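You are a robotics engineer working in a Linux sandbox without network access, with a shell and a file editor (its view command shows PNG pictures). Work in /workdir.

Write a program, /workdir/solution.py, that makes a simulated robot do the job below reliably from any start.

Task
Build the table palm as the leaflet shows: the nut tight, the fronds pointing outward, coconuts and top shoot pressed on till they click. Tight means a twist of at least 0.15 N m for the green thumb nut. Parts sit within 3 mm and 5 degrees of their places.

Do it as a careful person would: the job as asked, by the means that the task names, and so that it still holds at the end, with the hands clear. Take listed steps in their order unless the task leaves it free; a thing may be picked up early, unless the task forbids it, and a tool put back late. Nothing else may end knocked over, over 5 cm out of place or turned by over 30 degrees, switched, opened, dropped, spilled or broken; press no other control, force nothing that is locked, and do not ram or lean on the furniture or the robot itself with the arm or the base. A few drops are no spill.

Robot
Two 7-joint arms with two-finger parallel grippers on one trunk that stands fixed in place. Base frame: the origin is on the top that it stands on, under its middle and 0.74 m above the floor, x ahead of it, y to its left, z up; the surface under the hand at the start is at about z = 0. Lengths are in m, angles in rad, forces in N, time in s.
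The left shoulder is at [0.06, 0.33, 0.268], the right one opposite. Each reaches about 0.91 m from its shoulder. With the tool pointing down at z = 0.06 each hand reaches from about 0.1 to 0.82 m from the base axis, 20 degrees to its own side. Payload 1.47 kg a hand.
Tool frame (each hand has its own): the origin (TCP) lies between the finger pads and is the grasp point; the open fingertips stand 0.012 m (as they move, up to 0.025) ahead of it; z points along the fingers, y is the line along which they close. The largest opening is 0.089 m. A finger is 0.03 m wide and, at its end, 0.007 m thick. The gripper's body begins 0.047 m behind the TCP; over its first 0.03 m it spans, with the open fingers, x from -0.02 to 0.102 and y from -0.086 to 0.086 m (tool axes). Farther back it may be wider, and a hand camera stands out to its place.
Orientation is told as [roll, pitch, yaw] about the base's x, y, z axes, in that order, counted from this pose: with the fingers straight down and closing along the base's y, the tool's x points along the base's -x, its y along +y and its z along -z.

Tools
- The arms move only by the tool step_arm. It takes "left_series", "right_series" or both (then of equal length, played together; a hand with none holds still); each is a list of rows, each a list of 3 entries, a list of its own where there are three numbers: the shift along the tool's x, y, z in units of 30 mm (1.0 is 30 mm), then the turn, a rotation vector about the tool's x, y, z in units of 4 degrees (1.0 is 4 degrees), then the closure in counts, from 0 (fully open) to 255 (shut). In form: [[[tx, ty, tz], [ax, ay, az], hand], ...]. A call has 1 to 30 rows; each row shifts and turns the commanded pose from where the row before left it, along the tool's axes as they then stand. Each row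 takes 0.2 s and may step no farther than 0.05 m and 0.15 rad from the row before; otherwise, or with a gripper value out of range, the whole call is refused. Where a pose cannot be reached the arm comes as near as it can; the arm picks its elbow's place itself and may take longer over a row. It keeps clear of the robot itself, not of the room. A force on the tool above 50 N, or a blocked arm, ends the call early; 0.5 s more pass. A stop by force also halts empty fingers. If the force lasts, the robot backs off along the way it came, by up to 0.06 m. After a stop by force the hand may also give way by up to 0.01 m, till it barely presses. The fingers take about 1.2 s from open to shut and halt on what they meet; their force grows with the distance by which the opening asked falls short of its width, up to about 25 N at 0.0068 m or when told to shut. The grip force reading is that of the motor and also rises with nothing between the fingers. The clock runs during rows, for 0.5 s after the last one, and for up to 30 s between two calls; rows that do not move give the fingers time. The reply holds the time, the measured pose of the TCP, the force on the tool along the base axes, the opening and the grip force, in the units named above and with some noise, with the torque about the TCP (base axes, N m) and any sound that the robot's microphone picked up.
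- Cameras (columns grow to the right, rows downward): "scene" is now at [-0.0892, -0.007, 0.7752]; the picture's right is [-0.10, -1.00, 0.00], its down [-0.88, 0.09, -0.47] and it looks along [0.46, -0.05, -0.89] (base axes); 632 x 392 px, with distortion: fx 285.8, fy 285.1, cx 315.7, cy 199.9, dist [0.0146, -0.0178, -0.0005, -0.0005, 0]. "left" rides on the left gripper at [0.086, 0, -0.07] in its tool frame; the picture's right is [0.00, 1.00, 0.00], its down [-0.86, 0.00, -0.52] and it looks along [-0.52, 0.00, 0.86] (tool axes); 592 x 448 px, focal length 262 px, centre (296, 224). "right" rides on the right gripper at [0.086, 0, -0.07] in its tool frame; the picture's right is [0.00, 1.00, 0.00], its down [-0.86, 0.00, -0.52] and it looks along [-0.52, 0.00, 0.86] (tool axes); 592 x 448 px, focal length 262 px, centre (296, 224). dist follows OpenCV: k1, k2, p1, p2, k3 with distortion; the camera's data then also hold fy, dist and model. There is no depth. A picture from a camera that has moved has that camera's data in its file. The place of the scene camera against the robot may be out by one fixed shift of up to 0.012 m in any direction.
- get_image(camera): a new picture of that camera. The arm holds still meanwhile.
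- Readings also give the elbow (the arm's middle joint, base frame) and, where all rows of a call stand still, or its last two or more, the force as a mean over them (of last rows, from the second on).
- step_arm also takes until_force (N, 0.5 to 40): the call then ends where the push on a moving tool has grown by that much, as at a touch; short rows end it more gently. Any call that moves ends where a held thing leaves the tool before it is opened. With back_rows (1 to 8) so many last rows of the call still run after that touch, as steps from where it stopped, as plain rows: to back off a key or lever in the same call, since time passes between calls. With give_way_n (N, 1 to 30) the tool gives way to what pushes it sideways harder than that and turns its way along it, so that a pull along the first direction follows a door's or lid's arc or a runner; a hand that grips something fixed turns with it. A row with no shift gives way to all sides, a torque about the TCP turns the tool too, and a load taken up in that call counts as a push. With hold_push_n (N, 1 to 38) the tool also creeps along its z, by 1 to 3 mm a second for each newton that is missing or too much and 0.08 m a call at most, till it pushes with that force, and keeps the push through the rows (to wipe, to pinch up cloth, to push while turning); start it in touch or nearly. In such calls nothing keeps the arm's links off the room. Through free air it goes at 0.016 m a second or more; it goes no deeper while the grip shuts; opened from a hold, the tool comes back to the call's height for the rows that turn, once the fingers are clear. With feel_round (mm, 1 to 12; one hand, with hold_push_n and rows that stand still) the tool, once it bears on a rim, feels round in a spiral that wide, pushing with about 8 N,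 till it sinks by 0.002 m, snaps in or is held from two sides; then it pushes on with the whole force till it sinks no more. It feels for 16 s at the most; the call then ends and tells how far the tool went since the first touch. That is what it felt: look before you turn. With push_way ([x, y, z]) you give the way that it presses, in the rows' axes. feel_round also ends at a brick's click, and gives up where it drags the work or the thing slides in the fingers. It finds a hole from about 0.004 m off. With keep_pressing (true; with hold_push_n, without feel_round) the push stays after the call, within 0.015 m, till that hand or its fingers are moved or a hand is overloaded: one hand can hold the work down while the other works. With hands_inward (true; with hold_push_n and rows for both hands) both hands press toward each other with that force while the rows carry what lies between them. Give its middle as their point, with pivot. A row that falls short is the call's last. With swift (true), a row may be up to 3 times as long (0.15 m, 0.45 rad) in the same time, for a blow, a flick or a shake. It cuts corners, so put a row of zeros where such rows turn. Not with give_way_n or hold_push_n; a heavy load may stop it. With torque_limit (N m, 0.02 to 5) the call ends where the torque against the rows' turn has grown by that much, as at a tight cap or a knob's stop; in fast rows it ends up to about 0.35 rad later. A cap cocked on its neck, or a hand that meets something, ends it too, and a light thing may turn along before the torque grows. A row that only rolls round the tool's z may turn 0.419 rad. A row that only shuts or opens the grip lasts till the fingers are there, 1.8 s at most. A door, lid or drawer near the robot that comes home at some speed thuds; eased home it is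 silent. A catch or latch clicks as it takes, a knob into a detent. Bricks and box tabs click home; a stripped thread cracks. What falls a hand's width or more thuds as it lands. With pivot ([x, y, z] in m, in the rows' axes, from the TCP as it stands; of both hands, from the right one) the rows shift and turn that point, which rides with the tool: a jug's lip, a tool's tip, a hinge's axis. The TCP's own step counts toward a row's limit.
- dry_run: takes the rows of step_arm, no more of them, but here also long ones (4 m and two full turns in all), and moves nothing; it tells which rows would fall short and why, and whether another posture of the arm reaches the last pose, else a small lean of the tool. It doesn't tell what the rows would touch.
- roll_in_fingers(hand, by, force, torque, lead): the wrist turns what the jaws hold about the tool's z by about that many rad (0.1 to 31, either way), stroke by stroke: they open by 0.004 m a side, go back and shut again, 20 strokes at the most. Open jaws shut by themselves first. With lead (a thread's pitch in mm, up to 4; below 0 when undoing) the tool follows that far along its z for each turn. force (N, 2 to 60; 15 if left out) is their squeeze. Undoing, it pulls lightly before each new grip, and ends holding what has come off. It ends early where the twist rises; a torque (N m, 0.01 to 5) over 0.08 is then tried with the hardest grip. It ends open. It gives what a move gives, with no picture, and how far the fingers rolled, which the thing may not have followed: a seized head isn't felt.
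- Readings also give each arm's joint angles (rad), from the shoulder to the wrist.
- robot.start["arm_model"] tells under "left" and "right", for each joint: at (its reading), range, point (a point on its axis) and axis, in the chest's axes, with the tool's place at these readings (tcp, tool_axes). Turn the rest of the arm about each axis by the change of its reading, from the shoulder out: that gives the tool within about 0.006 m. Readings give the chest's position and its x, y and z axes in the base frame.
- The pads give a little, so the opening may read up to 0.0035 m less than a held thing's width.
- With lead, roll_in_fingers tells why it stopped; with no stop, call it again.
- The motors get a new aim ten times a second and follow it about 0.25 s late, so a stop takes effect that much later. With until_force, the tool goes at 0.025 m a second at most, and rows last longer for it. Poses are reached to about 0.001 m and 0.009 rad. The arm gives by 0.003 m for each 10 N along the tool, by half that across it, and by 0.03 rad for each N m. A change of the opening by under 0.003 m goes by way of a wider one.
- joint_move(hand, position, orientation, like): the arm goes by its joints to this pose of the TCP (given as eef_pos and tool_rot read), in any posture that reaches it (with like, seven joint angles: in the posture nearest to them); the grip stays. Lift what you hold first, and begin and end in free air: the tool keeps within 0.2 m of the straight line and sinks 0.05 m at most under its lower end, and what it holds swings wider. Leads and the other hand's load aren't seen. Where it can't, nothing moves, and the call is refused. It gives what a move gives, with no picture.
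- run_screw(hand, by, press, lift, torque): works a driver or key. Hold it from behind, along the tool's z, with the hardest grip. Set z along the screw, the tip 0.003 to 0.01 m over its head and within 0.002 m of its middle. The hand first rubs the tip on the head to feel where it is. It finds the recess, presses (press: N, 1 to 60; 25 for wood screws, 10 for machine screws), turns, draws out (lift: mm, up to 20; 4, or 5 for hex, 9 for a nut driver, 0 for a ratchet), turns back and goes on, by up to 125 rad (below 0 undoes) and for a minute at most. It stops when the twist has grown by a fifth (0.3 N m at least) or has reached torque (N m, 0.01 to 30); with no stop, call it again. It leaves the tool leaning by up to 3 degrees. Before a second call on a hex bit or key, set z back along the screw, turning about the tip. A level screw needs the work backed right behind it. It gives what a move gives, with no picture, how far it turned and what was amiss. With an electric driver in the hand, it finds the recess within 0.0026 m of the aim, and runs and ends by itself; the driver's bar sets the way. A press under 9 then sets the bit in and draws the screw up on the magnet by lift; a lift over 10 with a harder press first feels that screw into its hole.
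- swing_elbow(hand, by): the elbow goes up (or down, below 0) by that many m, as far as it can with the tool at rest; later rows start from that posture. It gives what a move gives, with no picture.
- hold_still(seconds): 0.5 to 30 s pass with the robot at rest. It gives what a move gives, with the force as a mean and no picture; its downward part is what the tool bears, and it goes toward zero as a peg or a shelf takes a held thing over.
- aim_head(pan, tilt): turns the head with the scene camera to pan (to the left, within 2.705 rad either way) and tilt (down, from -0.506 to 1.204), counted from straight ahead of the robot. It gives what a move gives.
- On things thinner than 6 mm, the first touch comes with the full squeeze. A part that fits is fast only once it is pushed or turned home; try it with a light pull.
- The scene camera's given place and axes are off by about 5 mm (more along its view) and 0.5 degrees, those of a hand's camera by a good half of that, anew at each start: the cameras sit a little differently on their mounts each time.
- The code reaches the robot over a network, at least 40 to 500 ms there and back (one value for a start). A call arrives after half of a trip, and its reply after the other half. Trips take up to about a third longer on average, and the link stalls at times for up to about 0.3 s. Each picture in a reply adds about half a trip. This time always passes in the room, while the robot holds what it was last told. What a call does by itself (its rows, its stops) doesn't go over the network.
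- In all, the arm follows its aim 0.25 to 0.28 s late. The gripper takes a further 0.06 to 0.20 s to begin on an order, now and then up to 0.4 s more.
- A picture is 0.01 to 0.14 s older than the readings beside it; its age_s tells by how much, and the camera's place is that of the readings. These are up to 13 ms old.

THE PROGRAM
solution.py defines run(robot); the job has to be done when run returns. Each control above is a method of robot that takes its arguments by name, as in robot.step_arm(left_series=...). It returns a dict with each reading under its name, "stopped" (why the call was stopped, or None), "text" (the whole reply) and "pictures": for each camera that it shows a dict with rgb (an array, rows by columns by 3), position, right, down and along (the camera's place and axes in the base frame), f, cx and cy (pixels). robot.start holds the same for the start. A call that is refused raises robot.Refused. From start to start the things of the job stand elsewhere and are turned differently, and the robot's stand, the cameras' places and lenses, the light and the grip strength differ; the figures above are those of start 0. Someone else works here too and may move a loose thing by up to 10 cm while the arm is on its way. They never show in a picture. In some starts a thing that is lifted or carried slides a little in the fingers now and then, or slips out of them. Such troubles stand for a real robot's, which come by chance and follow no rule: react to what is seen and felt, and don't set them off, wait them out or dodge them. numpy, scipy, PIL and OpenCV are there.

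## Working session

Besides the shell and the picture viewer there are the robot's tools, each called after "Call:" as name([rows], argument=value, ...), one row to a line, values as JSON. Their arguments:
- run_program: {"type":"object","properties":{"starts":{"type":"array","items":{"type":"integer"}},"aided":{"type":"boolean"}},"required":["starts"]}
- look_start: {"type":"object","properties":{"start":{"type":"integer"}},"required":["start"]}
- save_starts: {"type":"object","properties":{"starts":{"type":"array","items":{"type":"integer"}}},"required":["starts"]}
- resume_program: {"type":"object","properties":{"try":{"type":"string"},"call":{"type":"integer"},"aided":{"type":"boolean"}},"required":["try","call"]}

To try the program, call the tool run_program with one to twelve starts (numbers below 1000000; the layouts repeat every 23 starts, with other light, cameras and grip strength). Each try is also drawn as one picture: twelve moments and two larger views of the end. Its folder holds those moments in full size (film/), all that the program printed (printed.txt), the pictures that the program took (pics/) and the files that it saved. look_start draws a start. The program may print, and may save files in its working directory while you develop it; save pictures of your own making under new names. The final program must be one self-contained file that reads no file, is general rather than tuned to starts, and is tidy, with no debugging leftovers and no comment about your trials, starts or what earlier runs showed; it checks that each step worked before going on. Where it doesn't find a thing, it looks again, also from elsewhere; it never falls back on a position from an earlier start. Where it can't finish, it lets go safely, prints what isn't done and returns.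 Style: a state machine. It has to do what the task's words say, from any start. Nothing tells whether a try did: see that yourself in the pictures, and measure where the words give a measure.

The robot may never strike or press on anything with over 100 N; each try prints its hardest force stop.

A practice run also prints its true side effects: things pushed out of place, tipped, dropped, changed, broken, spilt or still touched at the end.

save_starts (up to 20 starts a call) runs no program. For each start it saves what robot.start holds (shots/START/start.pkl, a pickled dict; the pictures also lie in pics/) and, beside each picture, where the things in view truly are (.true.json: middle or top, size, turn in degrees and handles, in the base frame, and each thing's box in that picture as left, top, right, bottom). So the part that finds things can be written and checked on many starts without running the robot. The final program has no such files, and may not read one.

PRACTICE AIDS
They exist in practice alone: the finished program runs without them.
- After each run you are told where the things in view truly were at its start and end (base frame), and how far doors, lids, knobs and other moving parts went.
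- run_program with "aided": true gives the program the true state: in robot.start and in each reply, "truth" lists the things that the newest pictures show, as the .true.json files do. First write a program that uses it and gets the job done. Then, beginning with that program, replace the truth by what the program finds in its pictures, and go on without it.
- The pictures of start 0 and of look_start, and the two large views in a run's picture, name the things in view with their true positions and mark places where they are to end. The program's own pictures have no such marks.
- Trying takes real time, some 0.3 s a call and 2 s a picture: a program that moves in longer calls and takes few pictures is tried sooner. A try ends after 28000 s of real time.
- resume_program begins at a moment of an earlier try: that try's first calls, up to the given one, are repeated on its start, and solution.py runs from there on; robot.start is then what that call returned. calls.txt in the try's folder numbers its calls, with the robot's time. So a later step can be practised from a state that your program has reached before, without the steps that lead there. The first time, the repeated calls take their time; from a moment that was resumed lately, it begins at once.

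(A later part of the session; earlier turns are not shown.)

```bash
cd /workdir/dev && cat src/m_job.py
```

```text
# ---------------------------------------------------------------- the job

PATIENCE = 24
HOVER = 30 * MM
PECKS = sorted(((2.0 * MM * (x + y % 2 / 2), 1.5 * MM * y) for x in range(-2, 3) for y in range(-2, 3)),
               key=lambda peck: np.hypot(peck[0], 1.3 * peck[1]))[:19]


class Job:
    """The state machine: each state is a method that gives the next one."""

    def __init__(self, robot):
        self.robot = robot
        self.arms = [Arm(robot, side) for side in ("left", "right")]
        self.table = Table(self.arms)
        self.leads, self.clues, self.surveys = [], [], 0
        self.part, self.seats, self.views, self.step = None, [], [], None
        self.arm = self.hold = None
        self.most_built = self.fruitless = 0
        self.tight = self.inspected = False
        self.palm, self.troubles = "unsure", []

    def run(self):
        state = self.wake
        state = dev_restore(self) or state  #D
        while state:
            try:
                dev_state(self, state)  #D
                state = state()
            except Exception as trouble:
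                dev_trouble(self, trouble)  #D
                self.troubles.append(f"{state.__name__}: {trouble}")
                self.fruitless += 1
                state = self.recover if self.fruitless < PATIENCE + 6 else None
        self.report()

    def report(self):
        undone = {shape.name: count - len(self.table.those("built", shape)) for shape, count in KIT.items()}
        undone = [f"{count} {name} not built in" for name, count in undone.items() if count]
        undone += ["nut not tight"] * (not self.tight)
        print(f"Not done: {', '.join(undone)}. Troubles: {self.troubles[-3:]}" if undone else "The palm is built.")

    # ---- getting about

    def use(self, arm):
        """Makes this arm the working one and parks the other."""
        self.table.park(self.table.other(arm))
        self.arm = arm

    def travel(self, arm, goal):
        laden = self.hold and arm is self.arm
        load = carry(inverse(self.hold.pose), skin(self.part.shape.solids, 0.01)) if laden else None
        path = self.table.way_to(arm, goal, self.table.relief(), load)
        if path is None:
            raise Setback("no way there")
        if spoilt(arm.play(path, settle=2)):
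            raise Setback("stopped on the way")

    def nearest_arm(self, place):
        return min(self.arms, key=lambda arm: abs(norm(place[:2] - arm.shoulder[:2]) - 0.42) - 0.1 * (arm is self.arm))

    def pictures(self, target, radius, count, arm=None, apart=60 * DEG):
        """Close pictures of a thing from different sides, by the other arm if this one can't take them."""
        arm, views = arm or self.nearest_arm(target), []
        for hand in (arm, self.table.other(arm)):
            if len(views) < count:
                self.use(hand)
                looks = self.table.views_of(hand, target, radius, 0.11 + 0.6 * radius, apart)
                views += itertools.islice(looks, count - len(views))
        return views

    # ---- finding things

    def wake(self):
        """Raises both hands and learns how their cameras sit."""
        before = {arm: View(self.robot.start["pictures"][arm.side], arm) for arm in self.arms}
        play_together({arm: straight(arm.aim, frame([*arm.aim[:2, 3], SURVEY_HEIGHT], arm.aim[:3, :3]))
                       for arm in self.arms}, 2)
        for arm in self.arms:
            calibrate(arm, [before[arm], arm.look()])
        return self.survey

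    def survey(self):
        """Scans the whole table for the parts that are lacking."""
        for arm in self.arms if self.surveys else ():
            self.table.park(arm)
        scans, unmapped = survey(self.arms, SURVEYS[self.surveys % len(SURVEYS)]), not self.table.parts
        self.surveys += 1
        play_together({arm: arm.arc(arm.parking) for arm in self.arms})
        if unmapped:
            self.table.map_clutter(scans)
        self.leads += find_parts(scans, self.table.lacking(), self.table.parts, self.table.relief())
        self.follow_leads()
        if unmapped:
            self.table.map_clutter(scans)
        return self.choose

    def follow_leads(self):
        for part in best_of(self.leads, self.table.lacking(), self.table.parts):
            log("found", part.shape.name, round(part.score, 2), (part.middle * 1000).round(), "tilt %.0f" % (angle_between(part.pose[:3, 2], UP) / DEG))  #D
            self.leads.remove(part)
            self.table.admit(part)

    def seek(self):
        """Scans the table round the place where a part was last known to be."""
        place, lacking, scans, finds = self.clues.pop(), self.table.lacking(), [], []
        self.use(self.nearest_arm(place))
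        for scan in itertools.islice(self.table.scans_of(self.arm, place), 3):
            scans.append(scan)
            finds = find_parts(scans, lacking, self.table.parts, self.table.relief())
            if sum(part.score > SURE for part in finds) >= sum(lacking.values()):
                break
        self.leads += finds
        return self.choose

    def miss(self, part, place):
        """A part is not where it should be: either it has moved, or it never was one."""
        if part.confirmed or part.score > SURE:
            self.table.parts.remove(part)
            self.clues.append(place)
        else:
            part.state = "stranger"

    def locate_palm(self):
        """Measures where the palm stands and how its highest disc is turned."""
        top = keystone(self.table)
        target = carry(top.pose, (0, 0, ROD_TOP - 0.04)) if top.shape is BASE else top.middle
        views = self.pictures(target, 0.05, 4 if top.shape is BASE else 3, self.arm, 100 * DEG)
        if not views:
            raise Setback("no view of the palm")
        upright = shift(*top.pose[:2, 3], top.pose[2, 3] * (top.shape is not BASE)) @ turn(z=heading(top.pose[:, 0]))
        pose = refine(top.shape, upright, views, ON_TABLE, WIDE_REACH)
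        dev_show("palm", views, Part(top.shape, pose)); log("palm %.2f" % merit(top.shape, pose, views), (difference(pose, top.pose) * np.repeat([1000, 1 / DEG], 3)).round(1))  #D
        if merit(top.shape, pose, views) < PRESENT:
            return self.seek_palm
        if norm(pose[:2, 3] - top.pose[:2, 3]) > 1.5 * MM:
            move_palm(self.table, pose[:3, 3] - top.pose[:3, 3])
        top.pose, top.state, self.palm = pose, "built", "measured"
        return self.choose

    def seek_palm(self):
        """Looks from well above for a palm that is not where it stood."""
        top = keystone(self.table)
        self.use(self.nearest_arm(top.middle))
        self.table.rise(self.arm)
        views = list(itertools.islice(self.table.overviews_of(self.arm, np.r_[top.pose[:2, 3], 0.14]), 3))
        score, pose = max((search(top.shape, top.middle + way, views, 0.04, slice(1), top.pose[2, 3])
                           for way in grid((-0.07, 0, 0.07), (-0.07, 0, 0.07), (0,))), key=first)
        log("sought palm %.2f" % score, None if pose is None else (difference(pose, top.pose) * 1000).round(1))  #D
        self.palm = "unsure"
        if score > LIKELY:
            move_palm(self.table, pose[:3, 3] - top.pose[:3, 3])
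            top.pose = shift(*pose[:2, 3], top.pose[2, 3]) @ turn(z=heading(pose[:, 0]))
        else:
            self.miss(top, top.middle)
        return self.choose

    # ---- deciding

    def choose(self):
        """Picks the part that is next, or one that has to be moved out of the way first."""
        shape, self.step = shape_due(self.table), None
        built = len(self.table.those("built"))
        self.fruitless = 0 if built > self.most_built else self.fruitless + 1
        self.most_built = max(built, self.most_built)
        if built > DEV_LIMIT: return self.finish  #D
        if self.fruitless > PATIENCE or (shape is None and self.inspected):
            return self.finish
        if self.palm in ("unsure", "lost") and BASE not in self.table.lacking():
            return self.locate_palm if self.palm == "unsure" else self.seek_palm
        if shape in (SHOOT, None) and not self.inspected:
            return self.inspect
        if self.clues:
            return self.seek
        self.follow_leads()
        loose = self.table.those("loose", shape)
        if not loose:
            return self.survey
        if shape is BASE:
            return self.locate_palm
        seats = free_seats(self.table, shape)
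        covered = [covered_by(self.table, seat) if shape is FROND else set() for seat in seats]
        options = []
        for part in loose:
            harmless = [seat for seat, parts in zip(seats, covered) if parts <= {part}]
            step = harmless and Planner(self.table, part, harmless).first_step()
            if step:
                options.append((step.cost + 0.5 * (step.arm is not self.arm) - self.urgency(part, step), part, harmless, step))
        if options:
            _, self.part, self.seats, self.step = min(options, key=first)
        else:
            self.part, self.seats = self.stumbling_block(loose, seats, set().union(*covered))
        return self.locate

    def urgency(self, part, step):
        """Parts that lie near the palm or need several holds go first, while there is most room."""
        distance = norm(part.middle[:2] - self.table.those("built", BASE)[0].middle[:2])
        return 6 * max(1 - distance / 0.25, 0) + 5 * (step.length - 2)

    def stumbling_block(self, loose, seats, covered):
        """With no plan for any part that is due: the part to turn to instead, and its seats (none: move it away)."""
        for part in loose:
            if not part.confirmed:
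                return part, seats
        neighbours = [other for other in self.table.those("loose") for part in loose
                      if 0 < norm(other.middle - part.middle) < other.shape.radius + part.shape.radius + 0.05]
        for part in [*covered, *neighbours]:
            if Planner(self.table, part).first_step():
                return part, []
        return loose[self.fruitless % len(loose)], seats

    # ---- taking a part

    def locate(self):
        part = self.part
        self.views = self.pictures(part.middle, part.shape.radius, 2, self.step and self.step.arm)
        score, pose = sighted_near(part, self.views) if self.views else (0, None)
        log("locate %.2f survey %.2f" % (score, part.score))  #D
        dev_show("locate %.2f" % score, self.views, Part(part.shape, part.pose if pose is None else pose))  #D
        if score < (LIKELY if part.confirmed or part.score > SURE else 0.32):
            self.miss(part, part.middle)
            return self.choose
        part.pose, part.confirmed = settled(part.shape, pose, self.views), True
        return self.plan

    def plan(self):
        self.step = Planner(self.table, self.part, self.seats).first_step()
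        if self.step is None:
            raise Setback(f"no way to take the {self.part.shape.name}")
        return self.take

    def take(self):
        part, step, arm = self.part, self.step, self.step.arm
        dev_step(self)  #D
        righting = inverse(part.pose) @ step.pose
        self.use(arm)
        arm.set_gap(step.hold.opening)
        self.travel(arm, shift(*step.way_out) @ step.tool)
        if norm(step.way_out) > 1.3 * STAND_OFF:
            arm.glide(shift(*STAND_OFF * unit(step.way_out)) @ step.tool, 0.01, settle=2, until_force=5)
        view = arm.look()
        log("hover %.2f" % merit(part.shape, part.pose, [view])); before = part.pose  #D
        if merit(part.shape, part.pose, [view]) < PRESENT:
            dev_show("gone", [view], part)  #D
            arm.glide(shift(*step.way_out) @ step.tool)
            part.failures.append(step)
            return self.locate
        part.pose = settled(part.shape, part.pose, self.views + [view, view])
        dev_show("hover", [view], part); log("  refit", (difference(part.pose, before) * np.repeat([1000, 1 / DEG], 3)).round(1))  #D
        step.pose = part.pose @ righting
        self.grasp(step)
        part.state, self.hold = "held", step.hold
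        watch_hold(part.shape, self.hold, arm.look())
        if spoilt(arm.move_by(step.way_out)):
            raise Setback("the part did not come up")
        return self.proceed

    def grasp(self, step):
        """Closes in on the part and grips it; draws back if that fails."""
        arm, hold = step.arm, step.hold
        if arm.close_in(step.tool):
            arm.set_gap(SHUT)
            arm.play([arm.aim], settle=0)
            log("gap %.1f of %.1f" % (arm.gap * 1000, hold.width * 1000), (difference(arm.pose, step.tool) * 1000).round(1))  #D
            if hold.agrees_with(arm.gap):
                offset = carry(inverse(arm.pose) @ step.pose, hold.centre) - carry(inverse(hold.pose), hold.centre)
                hold.pose = hold.pose @ shift(*-offset * (1, 0, 1))
                return
            dev_show("bad grip", [arm.look()], Part(self.part.shape, step.pose))  #D
            arm.set_gap(hold.opening)
        arm.glide(shift(*step.way_out) @ step.tool, 0.01)
        raise Setback("the grip failed")

    def proceed(self):
        """Decides where the held part goes next."""
        self.step = None
        if self.fruitless > PATIENCE + 2:
            return self.lower
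        self.use(self.arm)
        if self.hold.failures < 2 and self.fruitless <= PATIENCE and self.palm != "lost":
            self.step = Planner(self.table, self.part, self.seats).next_step(self.arm, self.hold)
        self.step = self.step or Planner(self.table, self.part).put_down(self.arm, self.hold)
        if self.step is None:
            return self.lower
        dev_step(self)  #D
        return {"mount": self.bring, "put down": self.put_down, "hand over": self.hand_over}[self.step.kind]

    def look_at_hold(self):
        if not self.hold.agrees_with(self.arm.gap):
            raise Setback("the part has left the fingers")
        view = self.arm.look()
        watch_hold(self.part.shape, self.hold, view)
        self.part.pose = self.arm.pose @ inverse(self.hold.pose)
        return view

    def let_go(self, state, pose):
        """Opens the fingers and draws them up, off the part."""
        arm, width = self.arm, max(self.arm.gap, self.hold.width)
        arm.set_gap(min(width + NARROW, OPEN))
        self.part.state, self.part.pose, self.hold, self.inspected = state, pose, None, False
        arm.move_by(0.012 * way_up(arm.aim), 4 * MM, settle=0)
        arm.move_by(0.028 * way_up(arm.aim), settle=2)

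    # ---- changing the hold

    def put_down(self):
        self.travel(self.arm, shift(z=0.025) @ self.step.tool)
        self.look_at_hold()
        if self.arm.close_in(shift(z=2 * MM) @ self.step.tool, 3):
            self.arm.move_by(-5 * MM * UP, 1 * MM, until_force=2)
        if self.height() > 22 * MM:
            self.table.clutter[footprint(carry(self.step.pose, self.part.shape.corners))] = self.height()
            self.arm.move_by(0.02 * UP)
            raise Setback("something is in the way")
        self.let_go("loose", self.step.pose)
        return self.choose

    def lower(self):
        """With no plan for the held part: sets it down on whatever is under it."""
        self.arm.move_by(-self.arm.aim[2, 3] * UP, 5 * MM, until_force=3)
        self.let_go("loose", self.arm.pose @ inverse(self.hold.pose))
        return self.choose

    def hand_over(self):
        part, step, giver, taker = self.part, self.step, self.arm, self.step.arm
        self.travel(giver, step.pose @ self.hold.pose)
        self.look_at_hold()
        giver.close_in(step.pose @ self.hold.pose)
        taker.set_gap(step.hold.opening)
        in_the_way = [carry(giver.pose, solid) for solid in hand_solids(giver.gap)]
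        try:
            self.travel(taker, step.tool @ shift(z=-FAR_OFF))
            views = [taker.look().without(in_the_way)]
            if spoilt(taker.glide(step.tool @ shift(z=-STAND_OFF), 0.01, settle=2, until_force=5)):
                raise Setback("the hands can't meet")
            views.append(taker.look().without(in_the_way))
            expected = giver.pose @ inverse(self.hold.pose)
            step.pose = refine(part.shape, expected, views, (0.002,) * 3 + (0.04,) * 3, WIDE_REACH)
            dev_show("meet", views, Part(part.shape, step.pose)); log("meet %.2f" % merit(part.shape, step.pose, views), (difference(step.pose, expected) * np.repeat([1000, 1 / DEG], 3)).round(1))  #D
            self.grasp(step)
        except Setback:
            if norm(taker.aim[:3, 3] - step.tool[:3, 3]) < 0.7 * FAR_OFF:
                taker.glide(step.tool @ shift(z=-FAR_OFF))
            raise
        giver.set_gap(min(self.hold.width + WIDE, OPEN))
        self.arm, self.hold = taker, step.hold
        giver.move_by(-STAND_OFF * giver.aim[:3, 2])
        giver.move_by((STAND_OFF - FAR_OFF) * giver.aim[:3, 2], 0.03)
        self.use(taker)
        self.look_at_hold()
        return self.proceed

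    # ---- building a part in

    def height(self):
        """How far the held part is over the place that it goes to."""
        return (self.arm.pose @ inverse(self.hold.pose))[2, 3] - self.step.pose[2, 3]

    def sink_to(self, height, step, force, **options):
        reply = self.arm.move_by((height - self.height()) * UP, step, until_force=force, **options)
        log("  sunk", (difference(self.arm.pose @ inverse(self.hold.pose), self.step.pose) * 1000).round(1))  #D
        if not self.hold.agrees_with(self.arm.gap):
            raise Setback("the part has left the fingers")
        return reply

    def clicked(self):
        sounds = [word for word in self.arm.heard if word in ("snap", "click", "pop")]
        return bool(sounds) and sounds[-1] != "pop"

    def bring(self):
        """Carries the part over its seat."""
        entry = entry_height(self.part.shape, self.step.pose)
        self.travel(self.arm, shift(z=entry + HOVER) @ self.step.tool)
        self.watch_palm(self.look_at_hold().without(self.part.solids))
        self.arm.heard = []
        if not self.arm.close_in(shift(z=entry + 4 * MM) @ self.step.tool):
            return self.back_out
        return self.enter

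    def watch_palm(self, view):
        """Checks that the palm stands where it did, and follows it if it has slid a little."""
        top = keystone(self.table)
        pose = refine(top.shape, top.pose, [view], ON_TABLE, WIDE_REACH)
        score, way = merit(top.shape, pose, [view]), pose[:3, 3] - top.pose[:3, 3]
        log("target %.2f/%.2f" % (score, merit(top.shape, top.pose, [view])), (way * 1000).round(1)); dev_show("target", [view], Part(top.shape, pose))  #D
        if 0 < score < PRESENT and self.palm != "measured":
            self.palm, self.step = "lost", None
            raise Setback("the palm is not where it stood")
        if score > max(merit(top.shape, top.pose, [view]) + 0.2, 0.3) and norm(way) > 3 * MM:
            move_palm(self.table, way)
            self.seats, self.step.pose = shift(*way) @ np.array(self.seats), shift(*way) @ self.step.pose
        self.palm = "seen"

    def enter(self):
        """Gets the part onto the rod or into its hole; while it meets the rim, tries again a little aside."""
        shape, arm = self.part.shape, self.arm
        entry = entry_height(shape, self.step.pose)
        inside, depth = entry - (2 * MM if shape is NUT else min(5 * MM, entry / 2)), max(entry - 0.012, -3 * MM)
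        log("over seat", (difference(arm.pose @ inverse(self.hold.pose), self.step.pose) * 1000).round(1))  #D
        aside, rim = turn(z=heading(arm.aim[:, 1]) - 90 * DEG), -np.inf
        for number, peck in enumerate(PECKS):
            if number:
                lifted = shift(z=max(rim, entry) + 3 * MM - self.height()) @ arm.aim
                tool = shift(*carry(aside, (*peck, 0))) @ self.step.tool
                arm.play([lifted, lifted, frame([*tool[:2, 3], lifted[2, 3]], tool[:3, :3])], settle=1)
            self.sink_to(depth, 1.5 * MM, 4)
            rim = max(rim, self.height())
            if inside < self.height() and (not number or self.height() < rim - 1 * MM):
                self.sink_to(depth, 1.5 * MM, 9)
            if self.height() <= inside:
                log("entered at peck", number, np.round(np.array(peck) * 1000, 1))  #D
                self.palm = "unsure" if number > 2 else self.palm
                return self.screw if shape is NUT else self.seat
        self.palm = "unsure"
        return self.back_out

    def seat(self):
        """Slides the part down and pushes it home."""
        shape, felt = self.part.shape, self.clicked()
        for _ in range(3):
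            if self.height() > 9 * MM:
                self.sink_to(6 * MM, 5 * MM, 12, settle=0)
        for force in (4, 10):
            if not felt or self.height() > 1.2 * MM or (shape in CLICKING and not self.clicked()):
                felt = self.sink_to(-(2 + 0.5 * force) * MM, 1 * MM, force)["stopped"] or self.clicked()
        if not felt or self.height() > 3.5 * MM:
            return self.back_out
        self.let_go("built", self.step.pose @ DROOP if shape is FROND else self.step.pose)
        return self.check

    def back_out(self):
        entry = entry_height(self.part.shape, self.step.pose)
        self.arm.move_by((entry + HOVER - self.height()) * UP, 5 * MM)
        raise Setback("the part did not go in")

    def screw(self):
        """Runs the nut down in strokes with a light grip, then tightens it slowly with the hardest."""
        arm, width = self.arm, self.hold.width
        least, most = twist_range(self.table, arm)
        self.step.kind, turned, resisting = "screw", 0.0, False
        while turned < 80 and self.hold.agrees_with(arm.gap):
            twist = arm.twist
            angle = np.clip(twist - least, 0.3, 1.0 if resisting else 7.0)
            arm.move_by(-(LEAD * angle / (2 * np.pi) + 0.5 * MM) * UP, settle=0)
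            reply = arm.roll(angle, 0.04 if resisting else 0.3, torque_limit=1.5 * TIGHT if resisting else 0.1)
            turned += max(twist - arm.twist, 1.0)
            log("  stroke %.2f turned %.1f height %.1f" % (angle, turned, self.height() * 1000))  #D
            if resisting and (reply["stopped"] or abs(reply[arm.side + "_moment"][2]) > 1.2 * TIGHT):
                self.tight = True
                self.let_go("built", self.step.pose)
                return self.check
            resisting = bool(reply["stopped"]) or (turned > 50 and not resisting)
            level = max(arm.pose[2, 3], self.step.tool[2, 3])
            arm.set_gap(width + NARROW)
            start = min(max(arm.twist, least + 1.0), most) if resisting else most
            arm.roll(arm.twist - start, 0.41, settle=2)
            arm.aim = arm.pose
            arm.close_in(tool_pose((*self.step.pose[:2, 3], level), tool_angles(arm.aim)[0]))
            arm.set_gap(SHUT if resisting else width - 4 * MM)
        raise Setback("the nut does not get tight")

    # ---- checking

    def check(self):
        """Looks whether the part is in its seat."""
        part, clicked = self.part, self.clicked()
        if not in_place(part, sighting(part, [self.arm.look()])) and not self.verify(part):
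            return self.choose
        if part.shape in (COLLAR, NUT):
            self.palm = "unsure"
        return self.press if part.shape in CLICKING and not clicked else self.choose

    def verify(self, part):
        """Takes a good look at a part that should be built in; if it isn't, it is loose again."""
        views = self.pictures(part.middle, part.shape.radius, 3, self.arm)
        pose = sighting(part, views) if views else part.pose
        if in_place(part, pose):
            return True
        if pose is None:
            self.miss(part, part.middle)
        else:
            part.state, part.pose = "loose", pose
        self.palm, self.tight = "unsure", self.tight and part.shape is not NUT
        return False

    def press(self):
        """Presses a part that has not clicked with the shut fingertips."""
        arm, pose = pressing_pose(self.table, self.part)
        self.use(arm)
        arm.set_gap(SHUT)
        self.travel(arm, shift(z=0.02) @ pose)
        arm.heard = []
        arm.close_in(shift(z=4 * MM) @ pose)
        for force in (15, 30):
            if not self.clicked():
                arm.glide(shift(z=-(4 + 0.4 * force) * MM) @ pose, 1.5 * MM, until_force=force)
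        arm.glide(shift(z=0.03) @ pose, 5 * MM, settle=2)
        if not self.clicked():
            self.part.state = "loose"
            raise Setback("no click")
        return self.choose

    def inspect(self):
        """Looks the fronds and the top shoot over."""
        views = self.pictures(self.table.those("built", NUT)[0].middle + 0.02 * UP, 0.16, 3, self.arm, 110 * DEG)
        for part in self.table.those("built", FROND) + self.table.those("built", SHOOT):
            if views and not in_place(part, sighting(part, views)):
                self.verify(part)
        self.inspected = True
        return self.choose

    # ---- setbacks and the end

    def recover(self):
        """Goes on with the part if it is still held; otherwise looks for it."""
        part, step, self.step = self.part, self.step, None
        if step:
            part.failures.append(step)
        if not self.hold:
            return self.choose
        arm = self.arm
        arm.play([arm.aim] * 2, settle=0)
        kind, place = step and step.kind, arm.pose[:3, 3]
        if self.hold.agrees_with(arm.gap) and kind != "screw":
            self.hold.failures += 1
            return self.proceed
        if kind in ("mount", "screw") and norm(place[:2] - step.tool[:2, 3]) < 0.01:
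            self.let_go("built", step.pose)
            return self.check
        self.let_go("loose", part.pose)
        self.miss(part, place)
        return self.choose

    def finish(self):
        for arm in self.arms:
            self.table.park(arm)
        return None


def run(robot):
    robot = Recorder(robot)  #D
    Job(robot).run()
```

```bash
cd /workdir/dev && cat rec.py && cat src/a_geometry.py src/b_arm.py
```

```text
# ---------------------------------------------------------------- development only
import pickle, os, time, traceback
np.set_printoptions(precision=4, suppress=True, linewidth=170)
LOGF = None
def log(*a):
    global LOGF
    if LOGF is None: LOGF = open('log.txt', 'w')
    print(*a, file=LOGF, flush=True)
def extra(r):
    return [l for l in r.get('text', '').split('\n') if l and not l.startswith(('time', 'left_', 'right_', 'chest', 'head', 'left joints allow', 'right joints allow'))]
class Recorder:
    def __init__(s, robot):
        s._r = robot; s.start = robot.start; s.Refused = robot.Refused; s._f = open('rec.pkl', 'wb'); s.n = 0; s.npic = 0
        pickle.dump(('start', {}, robot.start), s._f)
    def __getattr__(s, name):
        if name.startswith('_'): raise AttributeError(name)
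        def call(**k):
            r = getattr(s._r, name)(**k); s.n += 1
            q = dict(r); q.pop('truth', None)
            if q.get('pictures'):
                q['pictures'] = {c: dict(p, rgb=cv2.imencode('.png', p['rgb'])[1]) for c, p in q['pictures'].items()}
            pickle.dump((name, k, q), s._f); s._f.flush()
            if name == 'get_image':
                s.npic += 1; r['pictures'][k['camera']]['tag'] = s.n
            elif name != 'dry_run':
                hs = [h for h in ('left', 'right') if h + '_series' in k or k.get('hand') == h] or ['left', 'right']
                o = {a: b for a, b in k.items() if 'series' not in a and a != 'push_way'}
                log('  #%d %.1f %s' % (s.n, r['time'], name), o or '', *['%s n%d %s F%s M%s g%.4f/%.0f' % (h[0], len(k.get(h + '_series', [])), r[h + '_eef_pos'], r[h + '_ft_force'], r[h + '_moment'], r[h + '_finger_gap'], r[h + '_gripper_force']) for h in hs], (r['stopped'] or '')[:70], [x[:230] for x in extra(r) if not x.startswith('stopped in')] or '')
            return r
        return call
def read_rec(d):
    out = []
    with open(d + '/rec.pkl', 'rb') as f:
        while True:
            try: out.append(pickle.load(f))
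            except Exception: return out
def unpack(r, n=None):
    r = dict(r)
    if r.get('pictures'): r['pictures'] = {c: dict(p, tag=n, rgb=cv2.imdecode(p['rgb'], 1) if p['rgb'].ndim < 3 else p['rgb']) for c, p in r['pictures'].items()}
    return r
class EndOfRecord(BaseException): pass
class Replay:
    class Refused(Exception): pass
    def __init__(s, d):
        s._c = read_rec(d); s.start = s._c[0][2]; s.n = 0
    def __getattr__(s, name):
        if name.startswith('_'): raise AttributeError(name)
        def call(**k):
            s.n += 1
            if s.n >= len(s._c) or s._c[s.n][0] != name: raise EndOfRecord((s.n, name))
            return unpack(s._c[s.n][2], s.n)
        return call
def load_views(d):
    """all views of a recorded run, by call number, and the arms"""
    rb = Replay(d); arms = {h: Arm(rb, h) for h in ('left', 'right')}; V = {}
    for n, (name, k, r) in enumerate(rb._c):
        if 'left_eef_pos' in r:
            for a in arms.values(): a.readings = r
        if name == 'get_image':
            c = k['camera']
            if c in arms:
                V[n] = View(unpack(r, n)['pictures'][c], arms[c]); V[n].readings = arms[c].readings
    return arms, V

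import copyreg, sys, types
if __name__ not in sys.modules or sys.modules[__name__].__dict__ is not globals():
    class _M(types.ModuleType):
        def __getattr__(s, n):
            if n in _G: return _G[n]
            raise AttributeError(n)
    _G = globals(); _MOD = _M(__name__)
else: _MOD = sys.modules[__name__]
DEV_LIMIT = 99
DEV_IMS = []
def _shape(name): return [k for k in KIT if k.name == name][0]
copyreg.pickle(Shape, lambda s: (_shape, (s.name,)))
def _view(d):
    v = object.__new__(View); v.__dict__.update(d); v.rgb = cv2.imdecode(v.rgb, 1); v.liked = (None, None); return v
def _pack(v):
    if 'png' not in v.__dict__: v.png = cv2.imencode('.png', v.rgb)[1]
    return _view, ({**{k: v.__dict__[k] for k in ('arm', 'gap', 'size', 'focal', 'centre', 'told', 'tool')}, 'rgb': v.png},)
copyreg.pickle(View, _pack)
def _grip(name, i): return GRIPS[_shape(name)][i]
copyreg.pickle(Grip, lambda g: (_grip, [(s.name, i) for s in GRIPS for i, x in enumerate(GRIPS[s]) if x is g][0]))
class _P(pickle.Pickler):
    def persistent_id(s, o):
        if isinstance(o, Recorder): return 'robot'
        if isinstance(o, Arm): return o.side
def dev_state(job, state):
    sys.modules[__name__] = _MOD
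    log('== %s %s  call %d cpu %.0f %s' % (state.__name__, job.part.shape.name if job.part else '', job.robot.n, time.process_time(), time.strftime('%H:%M:%S')))
    if state.__name__ in DEV_CK:
        with open('ck%d.pkl' % job.robot.n, 'wb') as f:
            _P(f).dump((state.__name__, {**job.__dict__, **({'views': []} if state.__name__ != 'take' else {})}, [{k: v for k, v in a.__dict__.items() if k != 'readings'} for a in job.arms]))
DEV_CK = ('choose', 'proceed', 'screw', 'enter')
def dev_trouble(job, e):
    log('!! TROUBLE', repr(e))
    if not isinstance(e, (Setback, job.robot.Refused)):
        log(traceback.format_exc()); job.bugs = getattr(job, 'bugs', 0) + 1
        if job.bugs > 1: job.fruitless = 99
def dev_name(q, shape):
    return '%s:%s %.1f %s%d/%d' % (q.kind, q.arm.side[0], q.cost, 'abcde'[GRIPS[shape].index(q.hold.grip)], *q.hold.family[2:4]) + (' > ' + dev_name(q.then, shape) if q.then else '')
def dev_step(job):
    q = job.step
    log('step', dev_name(q, job.part.shape), 'open %.0f' % (q.hold.opening * 1000), 'at', (q.pose[:3, 3] * 1000).round(), 'tool', (np.array(tool_angles(q.tool)) / DEG).round(), 'out', q.way_out)
def dev_target_old(job, view):
    s = job.part.shape; T = job.table
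    target = T.those('built', {COCONUT: COLLAR, FROND: CROWN, SHOOT: NUT}.get(s, BASE))[0]
    v = view.without(job.part.solids); seen = refine(target.shape, target.pose, [v], ON_TABLE)
    log('target %.2f' % merit(target.shape, target.pose, [v]), (difference(seen, target.pose) * np.repeat([1000, 1 / DEG], 3)).round(1))
def dev_load(job, path):
    class U(pickle.Unpickler):
        def persistent_load(s, k): return job.robot if k == 'robot' else job.arms[k == 'right']
        def find_class(s, m, n): return globals()[n] if n in globals() and not m.startswith(('numpy', 'builtins', 'collections')) else super().find_class(m, n)
    name, d, arms = U(open(path, 'rb')).load()
    for a, x in zip(job.arms, arms): a.__dict__.update(x)
    d.pop('arms'); job.__dict__.update(d); job.table.arms = job.arms; return getattr(job, name)
def dev_restore(job):
    if job.robot.start['time'] > 1:
        path = open('/workdir/dev/resume.txt').read().split()[0]; job.robot.n = int(path.split('ck')[-1][:-4])
        return dev_load(job, path)
def dev_crop(view, part, txt, size=240):
    p = part.shape.outline(view, part.pose, 2.5)[0]; u = view.project(carry(part.pose, np.vstack([p, part.shape.seen_spots(view, part.pose)])))
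    w = np.clip(view.project(carry(part.pose, part.shape.corners)), 0, view.size); ctr = (w.min(0) + w.max(0)) / 2; r = np.ptp(w, axis=0).max() * .6 + 8; k = size / 2 / r
    M = np.array([[k, 0, size / 2 - k * ctr[0]], [0, k, size / 2 - k * ctr[1]]]); im = cv2.warpAffine((255 * (view.rgb[..., ::-1] / 255.) ** .7).astype(np.uint8), M, (size, size), flags=cv2.INTER_CUBIC)
    for q in np.clip(u @ M[:, :2].T + M[:, 2], -1e4, 1e4): cv2.circle(im, (int(q[0] * 16), int(q[1] * 16)), 8, (0, 0, 255), -1, cv2.LINE_AA, 4)
    cv2.putText(im, txt, (3, 12), 0, .42, (0, 255, 255), 1); return im
def dev_show(txt, views, part):
    os.makedirs('show', exist_ok=True)
    for i, v in enumerate(views):
        n = v.arm.robot.n; cv2.imwrite('show/%04d_%03d.png' % (n, len(DEV_IMS)), dev_crop(v, part, '%d %s' % (n, txt))); DEV_IMS.append(0)
"""Builds the table palm: rings, collar, coconuts, crown, nut, fronds and top shoot."""
import copy
import itertools
import re
from dataclasses import dataclass, field
from functools import cached_property, lru_cache

import cv2
import numpy as np
from scipy import ndimage
from scipy.spatial import ConvexHull
from scipy.spatial.transform import Rotation

MM = 0.001
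DEG = np.pi / 180
UP = np.array([0, 0, 1.0])
DOWNWARD = np.diag([-1.0, 1.0, -1.0])


class Setback(Exception):
    """A step did not work out; the state machine decides how to go on."""


# ---------------------------------------------------------------- geometry

def first(pair):
    return pair[0]


def frame(position=(0, 0, 0), axes=np.eye(3)):
    pose = np.eye(4)
    pose[:3, :3], pose[:3, 3] = axes, position
    return pose


def shift(x=0.0, y=0.0, z=0.0):
    return frame((x, y, z))


def turn(x=0.0, y=0.0, z=0.0):
    return frame(axes=Rotation.from_rotvec((x, y, z)).as_matrix())


def inverse(pose):
    return np.linalg.inv(pose)


def carry(pose, points):
    """Points of a frame (or of a stack of frames) in the frame above it."""
    moved = np.asarray(points, float) @ np.swapaxes(pose[..., :3, :3], -1, -2)
    return moved + (pose[..., None, :3, 3] if np.ndim(points) > 1 else pose[..., :3, 3])


def spin(axes):
    return Rotation.from_matrix(axes[..., :3, :3]).as_rotvec()


def difference(pose, origin):
    """Shift and turn, along the base's axes, that lead from origin to pose."""
    return np.r_[pose[:3, 3] - origin[:3, 3], spin(pose[:3, :3] @ origin[:3, :3].T)]


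def nudged(pose, change):
    return frame(pose[:3, 3] + change[:3], turn(*change[3:])[:3, :3] @ pose[:3, :3])


def norm(vectors):
    return np.linalg.norm(vectors, axis=-1)


def unit(vectors):
    return vectors / np.maximum(norm(vectors), 1e-12)[..., None]


def wrap(angle, period=2 * np.pi):
    return (angle + period / 2) % period - period / 2


def heading(vector):
    return np.arctan2(vector[..., 1], vector[..., 0])


def angle_between(a, b):
    return np.arccos(np.clip(np.sum(unit(np.asarray(a, float)) * unit(np.asarray(b, float)), axis=-1), -1, 1))


def tool_pose(position, yaw, tilt=0.0, roll=0.0):
    """Fingers down, the camera on the side `yaw`; a positive tilt raises the camera."""
    return shift(*position) @ turn(z=yaw + np.pi) @ turn(x=roll, y=tilt) @ frame(axes=DOWNWARD)


def tool_angles(pose):
    """The yaw, tilt and roll that tool_pose takes."""
    axes = pose[..., :3, :3] @ DOWNWARD
    yaw = np.arctan2(axes[..., 1, 0] - axes[..., 0, 1], axes[..., 0, 0] + axes[..., 1, 1])
    lean = spin(Rotation.from_rotvec(np.multiply.outer(-yaw, (0, 0, 1.0))).as_matrix() @ axes)
    return wrap(yaw - np.pi), lean[..., 1], lean[..., 0]


def straight(start, goal, step=0.03, swing=0.1):
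    """Poses on the straight way from start to goal, the start left out."""
    change = difference(goal, start)
    count = int(max(1, np.ceil(norm(change[:3]) / step - 1e-6), np.ceil(norm(change[3:]) / swing - 1e-6)))
    return [nudged(start, change * k / count) for k in range(1, count + 1)]


def circle(radius, z, corners=36, centre=(0, 0)):
    angles = np.arange(corners) * 2 * np.pi / corners
    return np.c_[centre[0] + radius * np.cos(angles), centre[1] + radius * np.sin(angles), np.full(corners, z)]


def lathe(*profile, corners=36):
    return np.vstack([circle(radius, z, corners) for radius, z in profile])


def grid(xs, ys, zs):
    return np.array(list(itertools.product(xs, ys, zs)), float)


# ---------------------------------------------------------------- arms

OPEN, SHUT = 0.0885, 0.0
ROWS_PER_CALL = 30
HIGH = 0.4
PLAIN_RANGE = np.array([[-4, 4], [-1.2, 4], [-4, 4], [0.45, 4], [-2.35, 2.35], [0.1, 4], [-2.95, 2.95]])


def fingertip(gap):
    """How far the fingertips stand ahead of the TCP at this opening."""
    return np.interp(gap, [0, .008, .019, .037, .054, .072, .0885],
                     [.0238, .0243, .0244, .0236, .0214, .0175, .0113])


class Arm:
    """One arm: its kinematics, the pose it was last told, and its moves."""

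    def __init__(self, robot, side):
        self.robot, self.side, self.readings = robot, side, robot.start
        model = robot.start["arm_model"][side]
        chest = frame(robot.start["chest position"], np.transpose(robot.start["chest axes"]))
        self.rest = np.array(model["at"])
        self.limits = np.clip(model["range"], PLAIN_RANGE[:, :1], PLAIN_RANGE[:, 1:])
        self.axes = unit(np.array(model["axis"]) @ chest[:3, :3].T)
        self.pivots = carry(chest, model["point"])
        self.rest_pose = chest @ frame(model["tcp"], Rotation.from_matrix(np.transpose(model["tool_axes"])).as_matrix())
        self.shoulder = self.pivots[0]
        self.outward = np.sign(self.shoulder[1])
        self.bias = np.zeros(3)
        self.mount = np.eye(4)
        self.closure, self.heard = 0, []
        self.aim, self.aim_weight = self.pose, 1

    @property
    def pose(self):
        axes = Rotation.from_euler("xyz", self.readings[self.side + "_tool_rot"]).as_matrix()
        return frame(self.bias + self.readings[self.side + "_eef_pos"], axes @ DOWNWARD)

    @property
    def joints(self):
        return np.array(self.readings[self.side + "_joint angles"])

    @property
    def gap(self):
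        return self.readings[self.side + "_finger_gap"]

    @property
    def force(self):
        return np.array(self.readings[self.side + "_ft_force"])

    @property
    def twist(self):
        return self.polar(self.pose, self.joints[6])[3]

    @property
    def drift(self):
        """How far the joints have wandered from the plain posture, in which the elbow is on top."""
        return np.abs(self.joints - self.postures(self.pose[None])[0][0])[[2, 4, 5]].max()

    @property
    def parking(self):
        return self.from_polar(0.46, self.outward * 70 * DEG, HIGH)

    @property
    def parked(self):
        return norm(self.aim[:3, 3] - self.parking[:3, 3]) < 0.03

    def chain(self, joints):
        """Tool poses, joint axes and joint pivots for a stack of postures."""
        link = np.tile(np.eye(4), (len(joints), 1, 1))
        axes, pivots = [], []
        for axis, pivot, angles in zip(self.axes, self.pivots, (joints - self.rest).T):
            axes.append(link[:, :3, :3] @ axis)
            pivots.append(carry(link, pivot))
            hinge = np.tile(np.eye(4), (len(joints), 1, 1))
            hinge[:, :3, :3] = Rotation.from_rotvec(np.outer(angles, axis)).as_matrix()
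            hinge[:, :3, 3] = pivot - hinge[:, :3, :3] @ pivot
            link = link @ hinge
        return link @ self.rest_pose, np.stack(axes, 1), np.stack(pivots, 1)

    def postures(self, poses):
        """The plain postures for a stack of tool poses, and each one's room to its limits (below 0: out of reach)."""
        wrists = poses[:, :3, 3] - 0.15 * poses[:, :3, 2] - self.shoulder
        bearing = heading(wrists)
        twist = wrap(tool_angles(poses)[0] - bearing)
        lean = np.arcsin(np.clip(np.sum(poses[:, :2, 2] * unit(wrists[:, :2]), axis=1), -1, 1))
        zero = np.zeros(len(poses))
        lift = np.interp(norm(wrists[:, :2]), [0.2, 0.45, 0.72], [-0.5, 0.2, 0.9])
        bend = np.interp(norm(wrists[:, :2]), [0.2, 0.45, 0.72], [2.9, 2.2, 1.0])
        joints = np.c_[-self.outward * bearing, lift, zero, bend, zero, np.pi - lift - bend - lean,
                       self.outward * twist]
        free = [0, 1, 3, 4, 5, 6]
        for _ in range(14):
            reached, axes, pivots = self.chain(joints)
            error = np.c_[poses[:, :3, 3] - reached[:, :3, 3],
                          0.3 * spin(poses[:, :3, :3] @ np.swapaxes(reached[:, :3, :3], 1, 2))]
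            levers = np.concatenate([np.cross(axes, reached[:, None, :3, 3] - pivots), 0.3 * axes], 2)[:, free]
            normal = levers @ np.swapaxes(levers, 1, 2) + 1e-4 * np.eye(6)
            step = np.linalg.solve(normal, levers @ error[..., None])[..., 0]
            joints[:, free] += step / np.maximum(1, np.abs(step).max(1) / 0.5)[:, None]
        room = np.minimum(joints - self.limits[:, 0], self.limits[:, 1] - joints)
        return joints, np.where(norm(error) < 1 * MM, room.min(1), -1.0)

    def polar(self, pose, wound=None):
        """Radius, bearing and height about the shoulder, the hand's twist against that bearing, tilt and roll."""
        offset = pose[:3, 3] - self.shoulder
        yaw, tilt, roll = tool_angles(pose)
        twist = yaw - heading(offset)
        near = 0.0 if wound is None else self.outward * wound
        return np.array([norm(offset[:2]), heading(offset), pose[2, 3], near + wrap(twist - near), tilt, roll])

    def from_polar(self, radius, bearing, height, twist=0.0, tilt=0.0, roll=0.0):
        x, y = self.shoulder[:2] + radius * np.array([np.cos(bearing), np.sin(bearing)])
        return tool_pose((x, y, height), bearing + twist, tilt, roll)

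    def sweep(self, stations):
        """Poses that lead round the shoulder from one polar station through the others."""
        poses = []
        for start, end in zip(stations, stations[1:]):
            change = end - start
            length = norm(np.array([change[0], change[1] * max(start[0], end[0]), change[2]]))
            turning = max(abs(change[1] + change[3]), abs(change[3]), abs(change[1])) + norm(change[4:])
            count = int(max(1, np.ceil(length / 0.034), np.ceil(turning / 0.135)))
            poses += [self.from_polar(*(start + change * k / count)) for k in range(1, count + 1)]
        return poses

    def arc(self, goal):
        """Poses that lead to goal without winding the wrist past its ends."""
        return self.sweep([self.polar(self.aim, self.joints[6]), self.polar(goal)])

    def rows(self, poses, start=None):
        rows, before = [], self.aim if start is None else start
        for pose in poses:
            step = inverse(before) @ pose
            rows.append([(step[:3, 3] / 0.03).tolist(), (spin(step) / (4 * DEG)).tolist(), self.closure])
            before = pose
        return rows

    def reaches(self, poses):
        """Whether the robot itself says that it can follow these poses."""
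        stride = int(np.ceil(len(poses) / ROWS_PER_CALL))
        reply = self.robot.dry_run(**{self.side + "_series": self.rows(poses[::-1][::stride][::-1])})
        return not reply.get(self.side + " hand would fall short")

    def note(self, reply, aim=None):
        """Takes a reply in; without `aim` the commanded pose is unknown and is taken from the readings."""
        self.readings = reply
        self.heard += re.findall(r"\w+", " ".join(re.findall(r"heard:(.*)", reply["text"])))
        if aim is None:
            self.aim, self.aim_weight = self.pose, 1
        else:
            self.aim = aim
        return reply

    def play(self, poses, settle=1, **options):
        """Follows the poses, a row each; gives the last reply."""
        poses = list(poses) + [poses[-1]] * settle
        for begin in range(0, len(poses), ROWS_PER_CALL):
            part = poses[begin:begin + ROWS_PER_CALL]
            reply = self.robot.step_arm(**{self.side + "_series": self.rows(part)}, **options)
            if spoilt(reply) or "hold_push_n" in options or "give_way_n" in options:
                return self.note(reply)
            self.note(reply, part[-1])
        if settle > 1 and norm(self.force) < 2.5:
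            self.aim_weight = min(self.aim_weight + 1, 8)
            self.aim = nudged(self.aim, difference(self.pose, self.aim) / self.aim_weight)
        return reply

    def swing_to(self, goal):
        """Goes to goal by the joints, into the plain posture."""
        orientation = Rotation.from_matrix(goal[:3, :3] @ DOWNWARD).as_euler("xyz")
        return self.note(self.robot.joint_move(hand=self.side, position=(goal[:3, 3] - self.bias).tolist(),
                                               orientation=orientation.tolist(),
                                               like=self.postures(goal[None])[0][0].tolist()))

    def glide(self, goal, step=0.03, **options):
        return self.play(straight(self.aim, goal, step), **options)

    def close_in(self, goal, force=5):
        """Goes straight to goal, the last bit from where the tool is measured to be. False if it meets something."""
        way = self.aim[:3, 3] - goal[:3, 3]
        for pose in (shift(*unit(way) * min(norm(way), 4 * MM)) @ goal, goal):
            reply = self.glide(pose, 5 * MM, settle=2, until_force=force)
            if spoilt(reply):
                return False
            self.aim = self.pose
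        return True

    def move_by(self, way, step=0.01, **options):
        return self.glide(shift(*way) @ self.aim, step, **options)

    def roll(self, angle, rate, **options):
        """Turns the tool about its own z by `rate` a row."""
        count = max(1, int(np.ceil(abs(angle) / rate)))
        return self.play([self.aim @ turn(z=angle * k / count) for k in range(1, count + 1)], **options)

    def set_gap(self, gap):
        self.closure = 255 if gap <= SHUT else int(np.clip(round((0.0905 - gap) / 0.000358), 0, 255))
        return self.play([self.aim], settle=0)

    def look(self):
        view = View(self.robot.get_image(camera=self.side)["pictures"][self.side], self)
        correction = 0.6 * np.clip(view.tool[:3, 3] - self.pose[:3, 3], -1.5 * MM, 1.5 * MM)
        self.bias, self.aim = self.bias + correction, shift(*correction) @ self.aim
        return view


def spoilt(reply):
    """Whether a move was stopped or fell short."""
    return bool(reply["stopped"]) or "out of reach" in reply["text"]


def play_together(paths, settle=1):
    """Moves both arms at once, each along its own poses."""
    length = max(len(poses) for poses in paths.values()) + settle
    paths = {arm: list(poses) + [poses[-1]] * (length - len(poses)) for arm, poses in paths.items()}
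    for begin in range(0, length, ROWS_PER_CALL):
        parts = {arm: poses[begin:begin + ROWS_PER_CALL] for arm, poses in paths.items()}
        reply = next(iter(paths)).robot.step_arm(**{arm.side + "_series": arm.rows(parts[arm]) for arm in paths})
        for arm in paths:
            arm.note(reply, None if spoilt(reply) else parts[arm][-1])
        if spoilt(reply):
            return False
    return True
```

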